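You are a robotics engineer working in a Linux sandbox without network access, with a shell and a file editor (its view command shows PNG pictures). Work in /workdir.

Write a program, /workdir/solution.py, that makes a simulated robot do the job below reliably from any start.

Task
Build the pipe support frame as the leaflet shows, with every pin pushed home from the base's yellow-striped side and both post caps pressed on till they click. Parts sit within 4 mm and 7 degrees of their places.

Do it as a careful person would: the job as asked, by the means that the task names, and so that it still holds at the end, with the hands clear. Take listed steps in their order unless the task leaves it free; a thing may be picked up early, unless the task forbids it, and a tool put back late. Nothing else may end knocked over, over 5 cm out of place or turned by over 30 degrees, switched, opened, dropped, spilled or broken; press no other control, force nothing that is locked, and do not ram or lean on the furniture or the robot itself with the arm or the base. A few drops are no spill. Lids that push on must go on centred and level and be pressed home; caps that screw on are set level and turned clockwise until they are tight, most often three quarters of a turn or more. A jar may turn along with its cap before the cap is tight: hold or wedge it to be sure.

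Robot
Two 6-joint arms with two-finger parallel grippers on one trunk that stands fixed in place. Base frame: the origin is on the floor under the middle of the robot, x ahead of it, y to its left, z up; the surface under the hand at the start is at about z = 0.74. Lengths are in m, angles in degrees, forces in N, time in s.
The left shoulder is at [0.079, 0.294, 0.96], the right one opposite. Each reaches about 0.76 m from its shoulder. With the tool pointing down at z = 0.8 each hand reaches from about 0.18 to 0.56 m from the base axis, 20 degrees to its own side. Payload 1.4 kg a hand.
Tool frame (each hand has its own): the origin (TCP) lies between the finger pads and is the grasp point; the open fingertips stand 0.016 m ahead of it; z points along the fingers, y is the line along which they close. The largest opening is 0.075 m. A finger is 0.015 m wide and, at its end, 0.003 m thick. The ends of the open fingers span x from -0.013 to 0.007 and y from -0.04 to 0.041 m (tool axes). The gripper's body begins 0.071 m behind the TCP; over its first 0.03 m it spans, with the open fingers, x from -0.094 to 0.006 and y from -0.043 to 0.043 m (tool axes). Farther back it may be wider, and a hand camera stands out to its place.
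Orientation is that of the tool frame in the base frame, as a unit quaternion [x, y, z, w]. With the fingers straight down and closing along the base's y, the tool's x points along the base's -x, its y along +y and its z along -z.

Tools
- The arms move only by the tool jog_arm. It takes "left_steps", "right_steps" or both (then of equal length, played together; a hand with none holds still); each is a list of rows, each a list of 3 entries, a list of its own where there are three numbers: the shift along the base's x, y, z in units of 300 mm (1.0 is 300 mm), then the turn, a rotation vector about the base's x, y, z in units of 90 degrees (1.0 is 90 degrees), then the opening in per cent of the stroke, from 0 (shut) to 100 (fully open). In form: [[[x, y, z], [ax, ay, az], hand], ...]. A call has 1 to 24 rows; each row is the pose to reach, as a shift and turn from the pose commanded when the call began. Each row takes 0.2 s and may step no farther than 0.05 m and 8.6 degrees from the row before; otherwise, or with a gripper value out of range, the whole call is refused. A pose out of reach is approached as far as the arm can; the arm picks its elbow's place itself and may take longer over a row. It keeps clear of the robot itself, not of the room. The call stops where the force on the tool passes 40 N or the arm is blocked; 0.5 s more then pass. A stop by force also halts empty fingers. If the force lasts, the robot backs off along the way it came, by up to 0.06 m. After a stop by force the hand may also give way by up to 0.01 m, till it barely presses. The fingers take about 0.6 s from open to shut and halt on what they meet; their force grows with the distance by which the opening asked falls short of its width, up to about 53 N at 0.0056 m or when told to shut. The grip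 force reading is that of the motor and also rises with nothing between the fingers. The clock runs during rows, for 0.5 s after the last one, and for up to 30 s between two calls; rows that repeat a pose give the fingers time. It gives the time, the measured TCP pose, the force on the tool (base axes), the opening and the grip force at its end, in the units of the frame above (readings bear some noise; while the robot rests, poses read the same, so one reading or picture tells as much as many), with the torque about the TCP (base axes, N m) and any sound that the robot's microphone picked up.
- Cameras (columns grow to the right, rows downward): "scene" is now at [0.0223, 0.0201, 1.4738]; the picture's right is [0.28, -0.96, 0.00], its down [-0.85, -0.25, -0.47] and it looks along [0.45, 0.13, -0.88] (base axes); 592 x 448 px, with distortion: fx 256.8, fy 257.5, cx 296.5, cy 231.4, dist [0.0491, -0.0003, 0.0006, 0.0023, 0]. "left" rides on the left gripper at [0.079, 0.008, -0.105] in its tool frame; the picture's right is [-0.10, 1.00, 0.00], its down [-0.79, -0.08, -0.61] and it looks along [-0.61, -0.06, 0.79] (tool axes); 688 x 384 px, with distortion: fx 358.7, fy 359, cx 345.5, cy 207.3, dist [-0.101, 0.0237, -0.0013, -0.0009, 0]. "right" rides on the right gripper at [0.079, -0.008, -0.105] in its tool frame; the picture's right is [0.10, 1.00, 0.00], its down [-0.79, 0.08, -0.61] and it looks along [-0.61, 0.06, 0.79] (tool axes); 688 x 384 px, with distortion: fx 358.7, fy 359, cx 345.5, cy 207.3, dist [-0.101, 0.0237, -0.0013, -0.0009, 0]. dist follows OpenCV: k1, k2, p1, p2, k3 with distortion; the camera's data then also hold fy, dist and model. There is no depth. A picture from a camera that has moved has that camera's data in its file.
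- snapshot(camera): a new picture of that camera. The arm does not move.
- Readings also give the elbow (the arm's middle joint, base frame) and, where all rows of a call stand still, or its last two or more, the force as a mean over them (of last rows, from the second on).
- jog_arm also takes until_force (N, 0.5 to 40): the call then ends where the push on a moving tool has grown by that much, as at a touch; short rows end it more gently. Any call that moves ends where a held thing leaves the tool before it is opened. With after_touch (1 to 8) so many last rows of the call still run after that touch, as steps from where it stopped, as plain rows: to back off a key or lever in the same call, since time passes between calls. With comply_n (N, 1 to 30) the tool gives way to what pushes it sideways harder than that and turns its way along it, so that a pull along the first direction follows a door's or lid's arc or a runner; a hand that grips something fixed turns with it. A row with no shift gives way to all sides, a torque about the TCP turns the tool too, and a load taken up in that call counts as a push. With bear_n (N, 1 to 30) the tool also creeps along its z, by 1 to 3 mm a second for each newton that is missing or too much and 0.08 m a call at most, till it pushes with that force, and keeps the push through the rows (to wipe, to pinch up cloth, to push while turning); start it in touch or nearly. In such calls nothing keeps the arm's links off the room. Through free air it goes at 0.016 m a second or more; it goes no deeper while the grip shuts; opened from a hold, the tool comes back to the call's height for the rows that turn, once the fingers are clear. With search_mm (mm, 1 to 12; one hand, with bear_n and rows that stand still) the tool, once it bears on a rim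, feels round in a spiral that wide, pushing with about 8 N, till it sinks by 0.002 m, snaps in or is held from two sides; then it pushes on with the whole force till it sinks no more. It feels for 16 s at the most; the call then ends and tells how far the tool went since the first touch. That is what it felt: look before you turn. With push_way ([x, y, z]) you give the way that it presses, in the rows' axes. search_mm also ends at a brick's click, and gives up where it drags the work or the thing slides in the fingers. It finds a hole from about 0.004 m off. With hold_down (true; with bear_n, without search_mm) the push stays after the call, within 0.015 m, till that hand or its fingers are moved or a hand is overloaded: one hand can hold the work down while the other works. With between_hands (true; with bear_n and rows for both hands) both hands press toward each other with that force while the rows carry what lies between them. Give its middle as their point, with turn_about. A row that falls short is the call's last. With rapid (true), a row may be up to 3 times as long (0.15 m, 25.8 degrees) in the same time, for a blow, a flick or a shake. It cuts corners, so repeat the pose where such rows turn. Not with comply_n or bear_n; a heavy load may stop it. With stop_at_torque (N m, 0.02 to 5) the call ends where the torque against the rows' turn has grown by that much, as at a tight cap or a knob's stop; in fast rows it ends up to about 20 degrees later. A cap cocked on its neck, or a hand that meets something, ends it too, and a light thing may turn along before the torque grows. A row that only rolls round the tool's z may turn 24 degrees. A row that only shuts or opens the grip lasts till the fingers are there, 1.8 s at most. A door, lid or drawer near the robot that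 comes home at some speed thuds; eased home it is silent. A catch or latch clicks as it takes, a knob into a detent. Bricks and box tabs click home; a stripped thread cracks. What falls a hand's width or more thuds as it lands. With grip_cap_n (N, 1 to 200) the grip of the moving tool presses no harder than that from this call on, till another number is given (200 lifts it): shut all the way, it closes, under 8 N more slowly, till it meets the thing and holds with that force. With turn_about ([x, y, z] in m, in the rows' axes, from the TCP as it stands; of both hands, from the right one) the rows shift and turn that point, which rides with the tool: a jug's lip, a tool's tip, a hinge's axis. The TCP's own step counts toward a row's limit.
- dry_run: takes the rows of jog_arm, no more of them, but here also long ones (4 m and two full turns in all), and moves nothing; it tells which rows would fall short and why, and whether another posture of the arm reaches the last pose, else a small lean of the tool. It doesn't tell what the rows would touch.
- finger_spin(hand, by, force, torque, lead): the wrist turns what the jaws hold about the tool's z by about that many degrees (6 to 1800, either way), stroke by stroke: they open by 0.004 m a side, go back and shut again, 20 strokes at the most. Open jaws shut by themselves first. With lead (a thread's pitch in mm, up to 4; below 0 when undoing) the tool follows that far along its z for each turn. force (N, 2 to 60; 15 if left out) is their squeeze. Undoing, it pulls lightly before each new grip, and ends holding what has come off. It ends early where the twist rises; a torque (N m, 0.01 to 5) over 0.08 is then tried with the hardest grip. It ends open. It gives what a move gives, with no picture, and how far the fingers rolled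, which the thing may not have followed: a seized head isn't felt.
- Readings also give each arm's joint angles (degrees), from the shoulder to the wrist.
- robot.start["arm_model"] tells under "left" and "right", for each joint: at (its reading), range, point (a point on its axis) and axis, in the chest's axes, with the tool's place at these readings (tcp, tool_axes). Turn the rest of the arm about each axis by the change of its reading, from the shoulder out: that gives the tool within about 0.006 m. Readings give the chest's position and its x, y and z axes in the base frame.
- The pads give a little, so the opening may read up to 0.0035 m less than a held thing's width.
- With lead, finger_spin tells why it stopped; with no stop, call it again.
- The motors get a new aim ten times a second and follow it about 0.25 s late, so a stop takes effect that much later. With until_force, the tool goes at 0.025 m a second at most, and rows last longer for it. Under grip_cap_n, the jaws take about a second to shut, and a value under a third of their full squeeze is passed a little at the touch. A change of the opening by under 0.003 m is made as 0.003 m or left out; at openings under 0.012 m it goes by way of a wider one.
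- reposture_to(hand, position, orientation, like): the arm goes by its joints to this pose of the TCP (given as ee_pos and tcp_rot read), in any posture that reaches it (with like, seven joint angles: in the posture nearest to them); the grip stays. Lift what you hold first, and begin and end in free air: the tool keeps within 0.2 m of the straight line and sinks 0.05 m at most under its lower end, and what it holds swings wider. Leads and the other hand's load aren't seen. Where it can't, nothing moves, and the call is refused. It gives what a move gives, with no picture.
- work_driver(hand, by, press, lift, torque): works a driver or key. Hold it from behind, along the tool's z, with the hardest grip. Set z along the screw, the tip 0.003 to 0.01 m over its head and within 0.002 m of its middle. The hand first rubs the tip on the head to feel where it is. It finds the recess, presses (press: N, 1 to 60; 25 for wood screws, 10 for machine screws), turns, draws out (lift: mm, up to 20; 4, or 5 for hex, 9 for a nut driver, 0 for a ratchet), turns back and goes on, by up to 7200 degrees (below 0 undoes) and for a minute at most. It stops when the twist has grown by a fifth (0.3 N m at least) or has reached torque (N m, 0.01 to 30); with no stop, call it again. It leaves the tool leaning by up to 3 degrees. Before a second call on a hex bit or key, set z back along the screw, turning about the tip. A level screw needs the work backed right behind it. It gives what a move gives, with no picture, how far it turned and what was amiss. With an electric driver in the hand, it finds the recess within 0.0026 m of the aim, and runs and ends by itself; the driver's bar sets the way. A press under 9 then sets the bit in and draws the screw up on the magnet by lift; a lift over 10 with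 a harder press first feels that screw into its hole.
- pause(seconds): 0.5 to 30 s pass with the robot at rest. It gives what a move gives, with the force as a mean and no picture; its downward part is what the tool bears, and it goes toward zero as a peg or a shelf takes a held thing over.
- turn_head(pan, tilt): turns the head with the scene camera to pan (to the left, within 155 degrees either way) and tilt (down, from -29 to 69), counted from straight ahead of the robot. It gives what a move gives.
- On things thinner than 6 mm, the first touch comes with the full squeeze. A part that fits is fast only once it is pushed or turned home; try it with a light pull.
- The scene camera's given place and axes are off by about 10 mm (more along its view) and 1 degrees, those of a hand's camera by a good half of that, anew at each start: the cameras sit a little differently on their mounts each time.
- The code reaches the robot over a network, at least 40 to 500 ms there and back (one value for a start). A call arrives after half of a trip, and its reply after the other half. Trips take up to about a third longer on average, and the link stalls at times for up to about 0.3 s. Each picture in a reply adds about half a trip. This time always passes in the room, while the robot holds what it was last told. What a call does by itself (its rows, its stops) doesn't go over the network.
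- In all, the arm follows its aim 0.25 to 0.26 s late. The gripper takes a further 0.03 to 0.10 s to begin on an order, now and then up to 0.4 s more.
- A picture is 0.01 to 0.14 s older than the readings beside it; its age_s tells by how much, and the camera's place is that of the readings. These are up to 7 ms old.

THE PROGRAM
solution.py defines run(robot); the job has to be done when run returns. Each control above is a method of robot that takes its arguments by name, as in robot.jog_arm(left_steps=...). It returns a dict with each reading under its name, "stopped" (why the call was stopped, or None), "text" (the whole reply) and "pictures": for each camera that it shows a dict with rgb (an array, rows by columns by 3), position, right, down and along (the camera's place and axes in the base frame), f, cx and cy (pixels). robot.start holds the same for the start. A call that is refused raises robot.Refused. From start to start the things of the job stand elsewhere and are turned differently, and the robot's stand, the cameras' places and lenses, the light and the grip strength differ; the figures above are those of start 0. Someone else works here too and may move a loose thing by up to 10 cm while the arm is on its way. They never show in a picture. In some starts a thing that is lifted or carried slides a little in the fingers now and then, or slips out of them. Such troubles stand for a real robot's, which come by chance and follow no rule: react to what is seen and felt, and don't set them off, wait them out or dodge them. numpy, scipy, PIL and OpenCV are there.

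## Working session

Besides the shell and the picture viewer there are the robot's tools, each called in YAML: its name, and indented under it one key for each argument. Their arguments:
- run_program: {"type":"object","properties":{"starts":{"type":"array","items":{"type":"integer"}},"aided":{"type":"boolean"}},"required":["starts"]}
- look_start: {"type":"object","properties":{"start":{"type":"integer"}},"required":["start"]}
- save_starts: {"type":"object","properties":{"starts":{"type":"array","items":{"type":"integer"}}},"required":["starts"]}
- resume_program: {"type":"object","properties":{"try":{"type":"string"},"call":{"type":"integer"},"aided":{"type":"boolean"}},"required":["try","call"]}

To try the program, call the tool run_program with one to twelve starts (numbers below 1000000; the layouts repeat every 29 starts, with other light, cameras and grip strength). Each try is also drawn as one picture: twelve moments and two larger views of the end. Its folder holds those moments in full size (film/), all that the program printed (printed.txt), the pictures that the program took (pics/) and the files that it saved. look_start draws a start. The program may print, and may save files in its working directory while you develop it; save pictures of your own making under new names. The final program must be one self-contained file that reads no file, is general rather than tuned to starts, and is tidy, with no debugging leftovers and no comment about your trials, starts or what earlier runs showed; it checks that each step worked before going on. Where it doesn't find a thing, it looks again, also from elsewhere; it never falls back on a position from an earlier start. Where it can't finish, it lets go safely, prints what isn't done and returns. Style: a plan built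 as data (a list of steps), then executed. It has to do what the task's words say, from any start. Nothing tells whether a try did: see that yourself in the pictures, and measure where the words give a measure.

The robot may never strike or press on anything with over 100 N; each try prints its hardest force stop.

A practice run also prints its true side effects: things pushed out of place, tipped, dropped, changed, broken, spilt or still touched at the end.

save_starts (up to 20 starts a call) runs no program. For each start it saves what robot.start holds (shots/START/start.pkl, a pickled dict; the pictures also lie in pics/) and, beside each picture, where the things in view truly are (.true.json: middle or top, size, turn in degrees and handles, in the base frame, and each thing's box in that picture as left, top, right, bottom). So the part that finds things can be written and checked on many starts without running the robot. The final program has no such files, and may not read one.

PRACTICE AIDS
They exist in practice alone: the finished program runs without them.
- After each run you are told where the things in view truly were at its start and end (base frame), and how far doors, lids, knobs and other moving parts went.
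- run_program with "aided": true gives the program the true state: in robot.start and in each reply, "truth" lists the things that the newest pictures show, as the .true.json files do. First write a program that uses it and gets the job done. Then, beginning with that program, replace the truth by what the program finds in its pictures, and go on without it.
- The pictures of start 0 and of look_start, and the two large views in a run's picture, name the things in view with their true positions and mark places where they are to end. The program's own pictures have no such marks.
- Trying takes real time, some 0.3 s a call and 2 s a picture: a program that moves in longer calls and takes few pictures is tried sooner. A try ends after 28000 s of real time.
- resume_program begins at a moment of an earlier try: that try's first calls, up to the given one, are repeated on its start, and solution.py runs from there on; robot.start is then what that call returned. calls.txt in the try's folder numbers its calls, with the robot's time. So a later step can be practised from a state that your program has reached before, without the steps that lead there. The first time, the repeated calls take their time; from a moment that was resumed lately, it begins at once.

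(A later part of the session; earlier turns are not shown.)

```bash
cd /workdir; ls; ls runs 2>/dev/null | tail -30; cat tools/n; wc -l src/*
```

```text
pics
runs
shots
solution.py
src
start0
tools
view
024_start254
024_start255
024_start256
024_start258
024_start259
028_start1006
029_start1005
029_start1016
029_start1044
029_start280
029_start282
029_start287
030_start1007
030_start1052
030_start1053
030_start1057
030_start290
030_start316
031_start320
031_start321
031_start322
031_start323
031_start325
031_start326
031_start329
031_start330
031_start331
031_start333
031_start334
031_start337
#!/bin/bash
# tools/n RUNDIR from to [all]
if [ -z "$4" ]; then grep -v "   fit " /workdir/runs/$1/notes.txt; else cat /workdir/runs/$1/notes.txt; fi | awk -F'[][]' -v a=$2 -v b=$3 '($2>=a && $2<=b)' | cut -c1-170
   115 src/10_geom.py
   134 src/20_shape.py
   176 src/25_parts.py
   116 src/27_robot.py
   183 src/30_fit.py
    74 src/40_belief.py
    91 src/45_space.py
   286 src/50_arm.py
   251 src/55_bench.py
   169 src/60_grips.py
   207 src/62_find.py
   277 src/65_survey.py
   256 src/70_handle.py
   166 src/75_base.py
   369 src/78_build.py
    46 src/85_plan.py
  2916 total
```

```bash
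cd /workdir; tools/n 031_start321 930 1100 all; cat runs/031_start321/printed.txt | tail -20; ls runs/031_start321
```

```text
[938]    fit 938 left cap held n92 sup 0.73 sur 2.2 fr 1.0 [-1.  -0.2 -0.5 -0.2 -0.7 -0.1]
[938] set_down cap [0.37, 0.1, 0.74]
[938] travel left [0.369, 0.1, 0.784]
[942]    fit 942 left cap held n91 sup 0.74 sur 0.8 fr 0.2 [-0.2 -0.2 -0.  -0.3 -0.2 -0.1]
[949]   probe -> short -2.2 side [ 1.9  0.4 -0. ]
[953]    fit 953 left cap  n118 sup 0.84 sur 1.2 fr 2.4 [-1.7  0.4 -0.5 -0.   0.1 -0. ]
[953] take right cap cost 1.5 hold 15 [ 0.  0. 18.] lean 20 twin 0 cant 0 way 0
[953] travel left [0.16, 0.5, 1.0]
[954] travel right [0.349, 0.1, 0.81]
[960]    fit 960 right cap  n122 sup 0.71 sur 1.6 fr 1.4 [ 1.9  0.1  0.3  0.   0.  -0.1]
[963]    fit 963 right cap  n122 sup 0.76 sur 0.3 fr 0.0 [ 0.1  0.3 -0.2  0.   0.1  0.1]
[971]    fit 971 right cap held n92 sup 0.73 sur 0.1 fr 0.9 [-0.1  0.1 -0.  -0.1  0.   0.1]
[971] travel right [0.456, -0.215, 0.977]
[974] !! ['heard: thud', 'stopped in row 5 (right hand): the held thing left the tool; the commanded pose is now the measured one']
[975] PRINT fit the cap on the right post: stopped in row 5 (right hand): the held thing left the tool; the commanded pose is now the measured one
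[976] travel right [0.16, -0.5, 1.0]
[980]   search 980 cap new FOUND c0 [0.472, 0.38, 0.74] y30 t0 n119 sup 0.93 sur 0 col 0.75 sh 1.00 ok | [0.472, 0.376, 0.74] y0 t0 n119 sup 0.94 sur 5 col 0.75 sh 1.00 o
[980] peer_at cap [0.472, 0.379, 0.74]
[980] travel left [0.369, 0.433, 0.926]
[982]    fit 982 left rack  n151 sup 0.58 sur 7.4 fr 0.0 [ 0.  -1.4 -0.5  0.2 -0.1  0.1]
[982]    fit 982 left pin  n67 sup 0.77 sur 1.0 fr 0.0 [-0.8  0.2 -0.4  0.  -0.5 -0.4]
[982]    fit 982 left pin  n138 sup 0.66 sur 8.0 fr 0.0 [-0.7  1.6 -1.1  0.  -1.2 -1. ]
[982]    fit 982 left pin  n22 sup 0.52 sur 4.2 fr 0.0 [ 0.2  0.6 -1.4  0.1 -0.2 -0.3]
[982]    fit 982 left pin  n139 sup 0.66 sur 3.7 fr 0.0 [-0.2  0.9 -0.8 -0.   0.3  0.2]
[982]    fit 982 left pin  n62 sup 0.68 sur 1.5 fr 0.0 [ 0.5  0.1  0.2 -0.   0.4 -0.6]
[982]    fit 982 left base  n200 sup 0.78 sur 0.6 fr 0.0 [ 0.1 -0.1 -0.2 -0.   0.1 -0. ]
[982]    fit 982 left bar  n74 sup 0.73 sur 1.8 fr 0.0 [-0.1  0.4  0.2 -0.1  0.1 -0.2]
[982]    fit 982 left bar  n150 sup 0.77 sur 2.8 fr 0.0 [ 0.2 -0.4  0.3 -0.   0.1  0.1]
[982]    fit 982 left post  n102 sup 0.84 sur 1.0 fr 0.0 [-0.1 -0.2  0.3  0.   0.  -0.1]
[982]    fit 982 left holder  n36 sup 0.62 sur 1.3 fr 0.0 [ 0.5  0.3  0.  -0.  -0.   0.3]
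[982]    fit 982 left cradle  n38 sup 0.77 sur 1.8 fr 0.0 [ 0.1 -0.7  1.1 -0.  -0.   0.1]
[982]   search 982 cap old FOUND c1 [0.472, 0.388, 0.74] y30 t0 n143 sup 0.86 sur 5 col 0.96 sh 1.00 ok | [0.468, 0.388, 0.74] y0 t0 n143 sup 0.86 sur 7 col 0.95 sh 1.00 
[982] mount ======== cap on the right post
[982] take left cap cost 0.7 hold 13 [ 0.  0. 18.] lean 0 twin 3 cant 0 way 0
[982] travel left [0.468, 0.388, 0.814]
[984]    fit 984 left cap  n104 sup 0.86 sur 15.2 fr 1.5 [ 4.2 -1.5 -2.2 -0.  -0.1  0.1]
[987]    fit 987 left cap  n104 sup 0.85 sur 6.5 fr 0.3 [ 0.6 -0.5 -1.9 -0.  -0.   0. ]
[998]    fit 998 left cap held n89 sup 0.68 sur 4.7 fr 1.0 [-0.5 -0.4 -0.4  0.3  2.3 -0.2]
[998] set_down cap [0.29, 0.3, 0.74]
[998] travel left [0.288, 0.3, 0.784]
[1001]    fit 1001 left cap held n89 sup 0.68 sur 0.5 fr 0.2 [-0.  -0.2  0.  -0.   0.3 -0.1]
[1008]   probe -> short -3.4 side [-0.9 -1.2  0. ]
[1012]   MOVED cap [ 0.7  0.1 -1.9 -0.   0.   0.1]
[1012]    fit 1012 left cap  n104 sup 0.91 sur 3.7 fr 3.2 [ 0.7 -0.1 -1.6 -0.   0.  -0.2]
[1012] take right cap cost 3.6 hold 18 [ 0.  0. 18.] lean 50 twin 1 cant 0 way 0
[1012] travel left [0.16, 0.5, 1.0]
[1014] travel right [0.291, 0.256, 0.791]
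[1020]    fit 1020 right cap  n124 sup 0.46 sur 4.8 fr 1.3 [-2.5  0.1  1.4  0.1 -0.   0.9]
[1020]    fit 1020 right cap  n124 sup 0.51 sur 9.0 fr 3.6 [  1.6 -18.9  -1.8  -0.1  -0.1  -0.5]
[1020] PRINT fit the cap on the right post: a cap isn't where it was
[1022] travel right [0.16, -0.5, 1.0]
[1028]   search 1028 cap new none [0.42, -0.56, 0.74] y30 t0 n157 sup 0.40 sur 9 col 0.36 sh 1.00 no | [0.428, -0.56, 0.763] y30 t180 n189 sup 0.38 sur 5 col 0.32 sh 1.00
[1028] peer_at cap [0.291, 0.3, 0.738]
[1028] travel left [0.253, 0.355, 0.948]
[1030]    fit 1030 left rack  n150 sup 0.61 sur 5.0 fr 0.0 [-0.5 -1.  -0.9  0.2  0.  -0.1]
[1030]    fit 1030 left base  n30 sup 0.89 sur 1.0 fr 0.0 [-0.4 -0.4 -0.4  0.   0.  -0. ]
[1030]    fit 1030 left holder  n110 sup 0.63 sur 0.2 fr 0.0 [ 0.1 -0.1 -0.1  0.  -0.  -0. ]
[1030]   search 1030 cap old FOUND c1 [0.292, 0.3, 0.74] y0 t0 n129 sup 0.92 sur 3 col 0.98 sh 1.00 ok | [0.292, 0.3, 0.74] y75 t0 n129 sup 0.92 sur 4 col 0.98 sh 1.00 ok
[1030] mount ======== cap on the right post
[1030] take right cap cost 4.3 hold 18 [ 0.  0. 18.] lean 50 twin 1 cant 0 way 0
[1030] travel left [0.16, 0.5, 1.0]
[1031] travel right [0.292, 0.259, 0.793]
[1037]    fit 1037 right cap  n124 sup 0.43 sur 8.7 fr 1.3 [-3.3 -2.6 -0.9 -0.   0.   0.1]
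[1037]    fit 1037 right cap  n124 sup 0.44 sur 1.2 fr 3.7 [-3.3 -7.   0.3  0.1 -0.   0.6]
[1037] PRINT fit the cap on the right post: a cap isn't where it was
[1038] travel right [0.16, -0.5, 1.0]
[1045]   search 1045 cap new none [0.438, -0.554, 0.758] y-150 t90 n129 sup 0.48 sur 42 col 0.51 sh 1.00 no | [0.414, -0.546, 0.758] y-60 t90 n136 sup 0.36 sur 19 col 0.5
[1045] peer_at cap [0.292, 0.302, 0.74]
[1045] travel left [0.231, 0.332, 0.95]
[1047]    fit 1047 left rack  n95 sup 0.52 sur 2.9 fr 0.0 [-2.7 -0.7  0.6 -0.1  0.1 -0.2]
[1047]    fit 1047 left rack  n153 sup 0.60 sur 2.2 fr 0.0 [-0.3  0.1 -0.7  0.1  0.   0. ]
[1047]    fit 1047 left pin  n72 sup 0.08 sur 0.5 fr 0.0 [-0.3  0.2 -0.3  0.  -0.1 -0.2]
[1047]    fit 1047 left holder  n167 sup 0.61 sur 2.9 fr 0.0 [-0.1  0.6 -0.6 -0.   0.1 -0. ]
[1047]   search 1047 cap old FOUND c1 [0.292, 0.3, 0.74] y0 t0 n129 sup 0.92 sur 2 col 0.97 sh 1.00 ok | [0.292, 0.3, 0.74] y75 t0 n129 sup 0.92 sur 3 col 0.97 sh 1.00 ok
[1047] mount ======== cap on the right post
[1047] take right cap cost 6.3 hold 18 [ 0.  0. 18.] lean 50 twin 1 cant 0 way 0
[1047] travel left [0.16, 0.5, 1.0]
[1048] travel right [0.29, 0.258, 0.793]
[1054]    fit 1054 right cap  n115 sup 0.45 sur 5.1 fr 1.2 [-2.8 -1.6 -0.6 -0.   0.   0.5]
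[1054]    fit 1054 right cap  n124 sup 0.48 sur 1.7 fr 3.6 [ 8.7 -3.5 -0.1  0.1  0.1  0.4]
[1054] PRINT fit the cap on the right post: a cap isn't where it was
[1056] travel right [0.16, -0.5, 1.0]
[1063]   search 1063 cap new none [0.632, -0.3, 0.763] y15 t180 n79 sup 0.88 sur 17 col 0.98 sh 0.00 no | [0.414, -0.55, 0.758] y-60 t90 n148 sup 0.43 sur 18 col 0.50 sh 
[1063] peer_at cap [0.29, 0.301, 0.74]
[1063] travel left [0.223, 0.396, 0.926]
[1065]    fit 1065 left rack  n145 sup 0.61 sur 3.1 fr 0.0 [ 0.9 -1.1  1.  -0.  -0.1  0. ]
[1065]    fit 1065 left pin  n164 sup 0.67 sur 0.5 fr 0.0 [ 0.1 -0.2  0.4 -0.   0.  -0.1]
[1065]    fit 1065 left pin  n45 sup 0.64 sur 0.3 fr 0.0 [ 0.3  0.1  0.  -0.   0.   0.1]
[1065]    fit 1065 left base  n225 sup 0.80 sur 1.2 fr 0.0 [-0.3  0.2 -0.4  0.  -0.  -0. ]
[1065]    fit 1065 left holder  n128 sup 0.62 sur 1.1 fr 0.0 [ 0.  -0.4  0.1  0.   0.  -0.2]
[1065]   search 1065 cap old FOUND c1 [0.292, 0.304, 0.74] y0 t0 n143 sup 0.90 sur 3 col 0.98 sh 1.00 ok | [0.292, 0.304, 0.74] y75 t0 n143 sup 0.90 sur 4 col 0.98 sh 1.0
[1065] mount ======== cap on the right post
[1065] take right cap cost 8.3 hold 18 [ 0.  0. 18.] lean 50 twin 1 cant 0 way 0
[1065] travel left [0.16, 0.5, 1.0]
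[1066] travel right [0.289, 0.262, 0.793]
[1072]    fit 1072 right cap  n124 sup 0.49 sur 5.9 fr 1.2 [-1.7 -2.6 -0.9 -0.   0.   1.1]
[1072]    fit 1072 right cap  n124 sup 0.49 sur 1.0 fr 3.6 [-1.7 -6.1 -0.1  0.1 -0.   1.3]
[1072] PRINT fit the cap on the right post: a cap isn't where it was
[1073] travel right [0.16, -0.5, 1.0]
[1078] PRINT Not done: fit the cap on the right post; check the pin at 30 mm in the left post; check the pin at 30 mm in the right post; check the pin at 65 mm in the lef
[975] cap on the right post: stopped in row 5 (right hand): the held thing l
[1020] cap on the right post: a cap isn't where it was
[1078] Not done: cap on the right post; check the pin at 30 left post; che
cpu 143 calls 1078
calls.txt
film
film.png
log.pkl
notes.txt
pics
printed.txt
solution.py
state_1020.pkl
state_1037.pkl
state_1054.pkl
state_1072.pkl
state_975.pkl
```

```bash
cd /workdir; cat src/78_build.py src/85_plan.py
```

```text
# ---------------------------------------------------------------- building the frame

@dataclass
class Fitting:
    """How a kind of part goes into its place. Lengths are in mm."""
    noses: list         # the points that go in first
    sure: float         # the doubt about them that will do for a try
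    pitch: float        # between the spots that are tried when they miss
    enough: float       # how far short of home the part may be let go
    home: float         # how far short of home it may seem to be
    seated: np.ndarray  # how it may lie in its place
    forces: tuple       # the presses (N) that are tried in turn to bring it home


FITTINGS = {
    "post": Fitting([(0, 0, 0)], 1.3, 4, 7, 2.5, spread((0.7, 0.7, 2), (0.8, 0.8, 1.5)), (4, 8)),
    "pin": Fitting([(PIN_TIP, 0, 0)], 0.8, 3, 12, 1.5, spread((3, 0.7, 0.7), (0.1, 1.5, 1.5)), (4, 8, 12)),
    "bar": Fitting([(-POST_X, 0, 0), (POST_X, 0, 0)], 0.5, 1.5, 7, 2, spread((1, 1, 2), (2, 0.7, 0.5)), (4, 8)),
    "cradle": Fitting([(0, 0, 0)], 0.8, 3, 6, 2, spread((1.5, 1, 2), (2, 1, 2)), (4, 8)),
    "cap": Fitting([(0, 0, 0)], 0.6, 1.8, 5.5, 3, spread((1, 1, 2), (2, 2, 2)), (30, 34, 36)),
}
PERCHED = "cradle", "cap"
ASKEW = 7, 2.8, 6
SHOVED = spread((1.5, 1.5, 0.01), (0.01, 0.01, 0.7))
ROCKED = spread((0.2, 0.2, 0.01), (0.3, 0.3, 0.3))
SITES = [(x, y, skew) for x in (0.445, 0.46, 0.43) for y, skew in ((0.03, 8), (0, 8), (0.045, 0), (-0.03, 8), (0.02, 18))]
EASY = 20
AROUND = [radius * np.array([np.cos(a * DEG), np.sin(a * DEG)])
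          for radius, first in ((1, 0), (1.75, 30)) for a in first + np.array([0, 180, 60, 240, 120, 300])]


class Builder(Handler):
    def __init__(self, bench, slots):
        super().__init__(bench)
        self.slots = slots

    @property
    def base(self):
        return self.bench.of_kind("base")[0]

    def goal(self, slot):
        """Where the slot truly is, going by the parts that lead to it."""
        place = slot.place
        leaders = [self.belief.means[leader.part] for leader in slot.led_by]
        if len(leaders) == 1:
            place = leaders[0] @ inverse(slot.led_by[0].place) @ place
        elif leaders:
            left, right = (apply(leader, POST_LENGTH * MM * EZ) for leader in leaders)
            turn = np.arctan2(*(right - left)[1::-1])
            place = pose((*(left + right)[:2] / 2, place[2, 3]), EZ * turn)
        return self.bench.place(self.base) @ place

    def way(self, slot):
        return self.bench.place(self.base)[:3, :3] @ slot.way

    def leaders(self, slot):
        return [leader.part for leader in slot.led_by] or [self.base]

    def around(self, slot):
        return [self.base, *(leader.part for leader in slot.led_by)]

    # ------------------------------------------------------------ getting ready

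    def ease(self, place):
        """What the hardest places would cost the hands with the base standing at place; inf if one is out of reach."""
        loose = [thing for thing in self.bench.things if thing.loose]
        arms, standing, total = self.bench.arms, [(place, self.base.shape.bulk)], 0
        if self.bench.gap_to_fixtures(self.base, place) < 0.01:
            return np.inf
        for slot in self.slots:
            goal, way, grips = place @ slot.place, place[:3, :3] @ slot.way, GRIPS[slot.kind]
            if slot.kind != "cap" and np.isfinite(total):
                obstacles = self.bench.obstacles(but=[self.base, *loose], more=standing)
                total += min((put_costs(arm, grips, goal @ grips.twins, way, slot.travel, obstacles, grips.costs < 1.8)
                              + grips.costs[:, None]).min() for arm in arms)
            if slot.kind == "pin" and np.isfinite(total):
                pushes = PUSHES["pin"]
                costs = (put_costs(arm, pushes, goal @ pushes.twins, way, 0.02, obstacles, pushes.every) for arm in arms)
                total += 0 if any(np.isfinite(cost).any() for cost in costs) else np.inf
            standing.append((goal, SHAPES[slot.kind].bulk))
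        return total

    def choose_site(self):
        """The pose (x, y, yaw) in which the frame is best built: the base's own, if that will do."""
        place = self.bench.place(self.base)
        here = np.array([*place[:2, 3], heading(place)])
        if abs(wrap(here[2] + 90)) < 30 and self.ease(place) < EASY:
            return here
        middle = np.mean([self.bench.place(rack)[1, 3] for rack in self.bench.of_kind("rack")])
        side, rated = np.sign(middle), []
        for x, y, skew in SITES:
            site = np.array([x, middle + side * y, -90 - side * skew])
            rated.append((self.ease(flat_pose(*site)), site))
            if rated[-1][0] < EASY:
                break
        cost, site = min(rated, key=lambda pair: pair[0])
        if np.isinf(cost):
            raise Setback("there is no room to build")
        return site

    def set_up_base(self):
        """Brings the base's striped side round to the robot, with free room about it."""
        if any(slot.part for slot in self.slots):
            return
        site = self.choose_site()
        mover, self.work_area = Mover(self.bench, self.base), [(flat_pose(*site), WORK_AREA)]
        if not mover.stands_at(site):
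            hauls = mover.plan(site)
            self.clear(mover.swept(hauls))
            for haul in hauls:
                mover.haul(haul)
        if not mover.stands_at(site):
            raise Setback("the base hasn't reached its place")

    # ------------------------------------------------------------ bringing a part

    def costs_at(self, slot, but):
        """What each arm's holds cost if they are to bring a part into the slot, by hold and twin."""
        grips = GRIPS[slot.kind]
        return {arm: put_costs(arm, grips, self.goal(slot) @ grips.twins, self.way(slot), slot.travel,
                               self.bench.obstacles(arm, but, arms=False), grips.every) for arm in self.bench.arms}

    def best_grasp(self, slot, parts, costs, but=()):
        later = {arm: cost.min(axis=1) for arm, cost in costs.items()}
        grasps = filter(None, (self.choose(part, later, but=but) for part in parts))
        return min(grasps, key=lambda g: g.cost + 3 * gap(self.bench.place(g.part), self.goal(slot))[0], default=None)

    def room_for(self, slot, arm, hold, costs):
        """The boxes that the hand and its load pass through at the slot."""
        grips = GRIPS[slot.kind]
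        goal = self.goal(slot) @ grips.twins[costs[arm][hold].argmin()]
        tools = put_sweeps(goal[None], self.way(slot), slot.travel, grips.holds[[hold]])[0, 0]
        return arm.swept(tools) + [(tool @ inverse(grips.holds[hold]), SHAPES[slot.kind].bulk) for tool in tools]

    def fetch(self, slot):
        """Takes up a part for the slot; gives the arm that holds it. If need be it makes room, or lays the part anew."""
        for _ in range(6):
            parts = [part for part in self.bench.of_kind(slot.kind) if part.loose]
            if not parts:
                raise Setback(f"no {slot.kind} is to be seen")
            costs = self.costs_at(slot, parts)
            if grasp := self.best_grasp(slot, parts, costs):
                self.take(grasp)
                return grasp.arm
            others = [part for part in self.bench.things if part.loose and part.kind != slot.kind]
            ideal = self.costs_at(slot, parts + others)
            if grasp := self.best_grasp(slot, parts, ideal, others):
                room = self.room_for(slot, grasp.arm, grasp.hold, ideal) + grasp.arm.swept(self.approach(grasp))
                self.clear(room, parts)
            else:
                self.lay_anew(parts, {arm: cost.min(axis=1) for arm, cost in ideal.items()})
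        raise Setback(f"no {slot.kind} can be taken")

    def tool_for(self, arm, slot, twin, short):
        """The tool's pose with its load short of home by so many m."""
        return pose(-self.way(slot) * short) @ self.goal(slot) @ twin @ inverse(self.belief.means[arm.load])

    def best_twin(self, arm, slot):
        twins, hold = GRIPS[slot.kind].twins, inverse(self.belief.means[arm.load])
        sweeps = put_sweeps(self.goal(slot) @ twins, self.way(slot), slot.travel, hold[None])[0]
        cost = arm.rate(sweeps, self.bench.obstacles(arm, arms=False), arm.width + 8, least=0)
        if np.isinf(cost.min()):
            raise Setback(f"the {slot.kind} sits badly in the fingers")
        return twins[(cost + 0.3 * np.abs(sweeps[:, 0, 2, 1])).argmin()]

    # ------------------------------------------------------------ putting it in

    def misfits(self, arm, slot):
        """For each nose of the load, the guess of how it stands to the nearest part that it is to meet."""
        found = []
        for nose in FITTINGS[slot.kind].noses:
            here = self.bench.guess(arm.load) @ pose(np.array(nose) * MM)
            leader = min(self.leaders(slot), key=lambda part: gap(self.bench.place(part), here.mean)[0])
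            there = self.bench.guess(leader)
            found.append((there @ (inverse(there.mean) @ here.mean)).inverse() @ here)
        return found

    def doubts_at_mouth(self, arm, slot):
        across = np.eye(6)
        along = self.bench.place(arm.load)[:3, :3].T @ self.way(slot)
        across[:3, :3] -= 0.7 * np.outer(along, along)
        return [size_of(across @ self.belief.doubt(guess) @ across.T) for guess in self.misfits(arm, slot)]

    def watch(self, eyes, arm, slot):
        """A look at the load and at the frame; gives whether the load sits as it did, and what was seen of the frame."""
        pictures = [self.bench.snap(eye) for eye in eyes]
        seen = {self.bench.measure(picture, thing) for picture in pictures for thing in self.around(slot)}
        return self.check_load(arm, pictures), seen

    def line_up(self, arm, slot, twin, wary):
        """Holds the load just before the slot's mouth, with the other hand's camera helping where need be."""
        helper, fitting = self.bench.other(arm), FITTINGS[slot.kind]
        steady_before, seen_before = self.watch([arm], arm, slot)
        arm.settle(self.tool_for(arm, slot, twin, slot.travel + 9 * MM), 1.5)
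        steady, seen = self.watch([arm], arm, slot)
        steady, seen = steady and steady_before and not wary, seen | seen_before
        for _ in range(2):
            doubts = self.doubts_at_mouth(arm, slot)
            if max(doubts) < fitting.sure * MM and steady and True in seen:
                break
            point = apply(self.bench.place(arm.load), np.array(fitting.noses[np.argmax(doubts)]) * MM)
            later = arm.bodies(arm.solve(self.tool_for(arm, slot, twin, 0)))
            view = self.bench.best_view(helper, point, [arm.load, *self.leaders(slot)], self.misfits(arm, slot), later)
            if view is None:
                break
            helper.reopen(STROKE)
            helper.travel(view)
            steady, more = self.watch([helper, arm], arm, slot)
            seen |= more
        if False in seen and True not in seen:
            self.base.credit = 0
            raise Setback("the frame isn't where it was")

    def feed(self, arm, slot):
        """Slides the load in, and tries a little aside or aslant where it is held up; gives how far short it stays."""
        fitting, way = FITTINGS[slot.kind], self.way(slot)
        twin = self.best_twin(arm, slot)
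        arm.travel(self.tool_for(arm, slot, twin, slot.travel + HOVER))
        across = np.linalg.svd(way[None])[2][1:]
        mouth = slot.travel - np.arange(-0.5, 10, 2.5) * MM
        marks = np.r_[mouth[mouth > 0], beads(max(mouth[-1], 0), 0, 0.007)[1:], -np.arange(2, 8, 2) * MM]
        asides, slants, aside, slant = itertools.cycle(AROUND), itertools.cycle(AROUND), np.zeros(2), np.zeros(2)
        for attempt in range(len(AROUND) + 2):
            self.line_up(arm, slot, twin, attempt > 0)
            noses = apply(self.belief.means[arm.load], np.array(fitting.noses) * MM)
            pivot = pose(apply(self.tool_for(arm, slot, twin, slot.travel), noses.mean(axis=0)))
            change = pivot @ pose(aside @ across * fitting.pitch * MM, slant @ across * 2.5 * DEG) @ inverse(pivot)
            goal, along = change @ self.tool_for(arm, slot, twin, 0), change[:3, :3] @ way
            arm.run_up(goal, along, slot.travel + 2.5 * MM)
            arm.retreat = pose(-along * (slot.travel + HOVER)) @ goal
            short = arm.probe(goal, along, marks, noses)
            if short < fitting.enough * MM:
                return short
            arm.back_out()
            self.loosen_load(arm, GRIPPED)
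            for leader in slot.led_by:
                self.belief.loosen(leader.part, ROCKED)
            if attempt and short > slot.travel - 0.014:
                aside = next(asides)
            elif attempt:
                slant = next(slants)
        raise Setback(f"the {slot.kind} doesn't go in")

    def mount(self, slot):
        """Fills a slot and makes sure that the part is home."""
        if not slot.part:
            arm = self.fetch(slot)
            self.bench.clicked = False
            short = self.feed(arm, slot)
            self.bench.other(arm).park()
            arm.set_grip(arm.width + 9)
            slot.part, arm.retreat = arm.load, None
            place = inverse(self.bench.place(self.base)) @ self.goal(slot)
            self.bench.put(slot.part, self.base, pose(-slot.way * max(short, 0)) @ place, FITTINGS[slot.kind].seated)
            self.belief.loosen(self.base, SHOVED)
            arm.withdraw()
        self.secure(slot)

    # ------------------------------------------------------------ making sure

    def inspect(self, slot, views):
        """Gives how far the part in a slot is short of home, aside (both in mm) and turned (degrees); None if unseen.

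        It is looked at from elsewhere than some views, to which the new ones are added.
        """
        part, around = slot.part, self.around(slot)
        point = self.bench.place(part)[:3, 3] + (0.12 * EZ if slot.kind == "post" else 0)
        near, far = sorted(self.bench.arms, key=lambda arm: np.linalg.norm(arm.tool[:3, 3] - point))
        for arm in (near, near, far):
            self.bench.other(arm).park()
            view = self.bench.best_view(arm, point, [part, *around], [self.belief[part]], unlike=views)
            if view is not None:
                views.append(view)
                arm.reopen(STROKE)
                arm.travel(view)
                if self.bench.look(arm, part, 6 * FITTINGS[slot.kind].seated, around):
                    off = step_between(self.goal(slot), self.bench.place(part))
                    way = slot.place[:3, :3].T @ slot.way
                    return -off[:3] @ way / MM, np.linalg.norm(np.cross(off[:3], way)) / MM, np.linalg.norm(off[3:]) / DEG
        return None

    def examine(self, slot):
        """Inspects a part; gives how far it is short of home and turned. Two bad findings out of three give it up."""
        views, good, bad, expected = [], [], 0, self.belief.means[slot.part]
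        while bad < 2:
            found = self.inspect(slot, views) or ((0, 0, 0) if self.clicked(slot) else None)
            if found and (slot.kind not in PERCHED or self.clicked(slot) or all(np.less(found, ASKEW))):
                good.append(found)
                if len(good) > bad:
                    return np.mean(good, axis=0)[::2]
            else:
                bad += 1
            self.bench.put(slot.part, self.base, expected, FITTINGS[slot.kind].seated)
        self.vacate(slot)
        raise Setback(f"the {slot.name} doesn't sit in its place")

    def clicked(self, slot):
        return slot.kind == "cap" and self.bench.clicked

    def press(self, slot, force):
        """Pushes a part towards home with the fingertips, no harder than force."""
        part, pushes, way = slot.part, PUSHES[slot.kind], self.way(slot)
        place = self.bench.place(part)
        short = max((self.goal(slot) - place)[:3, 3] @ way, 0)
        homes = pose(way * short) @ place @ pushes.twins
        options = []
        for arm in self.bench.arms:
            costs = put_costs(arm, pushes, homes, way, short + 5 * MM, self.bench.obstacles(arm, [part], arms=False), pushes.every)
            costs += pushes.costs[:, None] + np.linalg.norm(arm.tool[:3, 3] - place[:3, 3])
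            options.append((costs.min(), arm, *np.unravel_index(costs.argmin(), costs.shape)))
        cost, arm, hold, twin = min(options, key=lambda option: option[0])
        if np.isinf(cost):
            raise Setback(f"no finger reaches the {slot.name}")
        goal = homes[twin] @ pushes.holds[hold]
        self.bench.other(arm).park()
        arm.reopen(pushes.widths[hold])
        arm.travel(pose(-way * (short + 5 * MM + HOVER)) @ goal)
        arm.retreat = arm.tool
        arm.run_up(goal, way, short + 5 * MM)
        short = arm.probe(goal, way, np.arange(short + 2 * MM, -0.012, -2.5 * MM), [FINGERTIP])
        touch = pose(-way * short) @ goal
        for push in np.arange(4, 1.8 * force, 4):
            felt = arm.push(arm.lean(touch, apply(touch, FINGERTIP), push * way), way)
            if self.bench.clicked or min(push, felt) >= force or gap(arm.tool, touch)[0] > (4 + 0.35 * push) * MM:
                break
        arm.swing(arm.solve(touch), touching=True, rows=3)
        arm.back_out()
        self.bench.put(part, self.base, inverse(self.bench.place(self.base)) @ pose(-way * max(short, 0)) @ self.goal(slot),
                       FITTINGS[slot.kind].seated)
        self.belief.loosen(self.base, SHOVED)

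    def vacate(self, slot):
        """Gives up the part in a slot. One that may still be perched there is felt for and taken off."""
        part, slot.part = slot.part, None
        self.bench.put(part, None, shift(z=5 * MM) @ self.goal(slot), spread(0, 0))
        grasp = slot.kind in PERCHED and self.choose(part)
        if grasp:
            self.pluck(grasp)
        else:
            self.bench.lose(part)

    def secure(self, slot):
        """Inspects a part and presses it till it is home."""
        fitting = FITTINGS[slot.kind]
        for force in (*fitting.forces, None):
            short, turned = self.examine(slot)
            if short < (fitting.home if force else 3) and turned < 6 and (self.clicked(slot) or slot.kind != "cap"):
                return
            if force:
                self.press(slot, force)
        raise Setback(f"the {slot.name} isn't home")

    def let_go(self):
        """Frees both hands, puts down what they hold, and parks them."""
        for arm in self.bench.arms:
            if arm.load and arm.width < 8:
                self.bench.lose(arm.load)
            if not arm.load and arm.opening < arm.width:
                arm.set_grip(arm.width + 12)
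            if arm.retreat is not None:
                arm.back_out()
        for arm in sorted(self.bench.arms, key=lambda arm: bool(arm.load)):
            if arm.load:
                self.unload(arm)
            if not arm.parked and arm.room(self.bench.obstacles(arm), arm.joints)[0] < 0.025:
                arm.withdraw()
            arm.park()


# ---------------------------------------------------------------- the plan

@dataclass
class Step:
    name: str
    action: object
    recovery: tuple     # what is done before each new try
    tries: int = 5


def make_plan(builder, surveyor):
    afresh = builder.let_go, surveyor.look_round
    return [Step("find the parts", surveyor.first_look, ()),
            Step("calibrate the arms", surveyor.calibrate, (builder.let_go, surveyor.first_look)),
            Step("look at each part from close by", surveyor.look_closer, afresh),
            Step("set the base up with its striped side to the robot", builder.set_up_base, afresh, 8),
            *(Step(f"fit the {slot.name}", partial(builder.mount, slot), (*afresh, builder.set_up_base))
              for slot in builder.slots),
            *(Step(f"check the {slot.name}", partial(builder.mount, slot), afresh)
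              for kind in ("pin", "cradle") for slot in builder.slots if slot.kind == kind),
            Step("clear the hands", builder.let_go, ())]


def attempt(step, setbacks):
    """Carries a step out, starting afresh after each setback; gives whether it is done."""
    for count in range(step.tries):
        try:
            for action in (*(step.recovery if count else ()), step.action):
                action()
            return True
        except setbacks as why:
            print(f"{step.name}: {why}")
    return False


def run(robot):
    bench = Bench(robot)
    plan, setbacks = make_plan(Builder(bench, leaflet_slots()), Surveyor(bench)), (Setback, robot.Refused)
    for index, step in enumerate(plan):
        if not attempt(step, setbacks):
            attempt(plan[-1], setbacks)
            print("Not done: " + "; ".join(step.name for step in plan[index:]))
            return
    print("The frame is built.")
```

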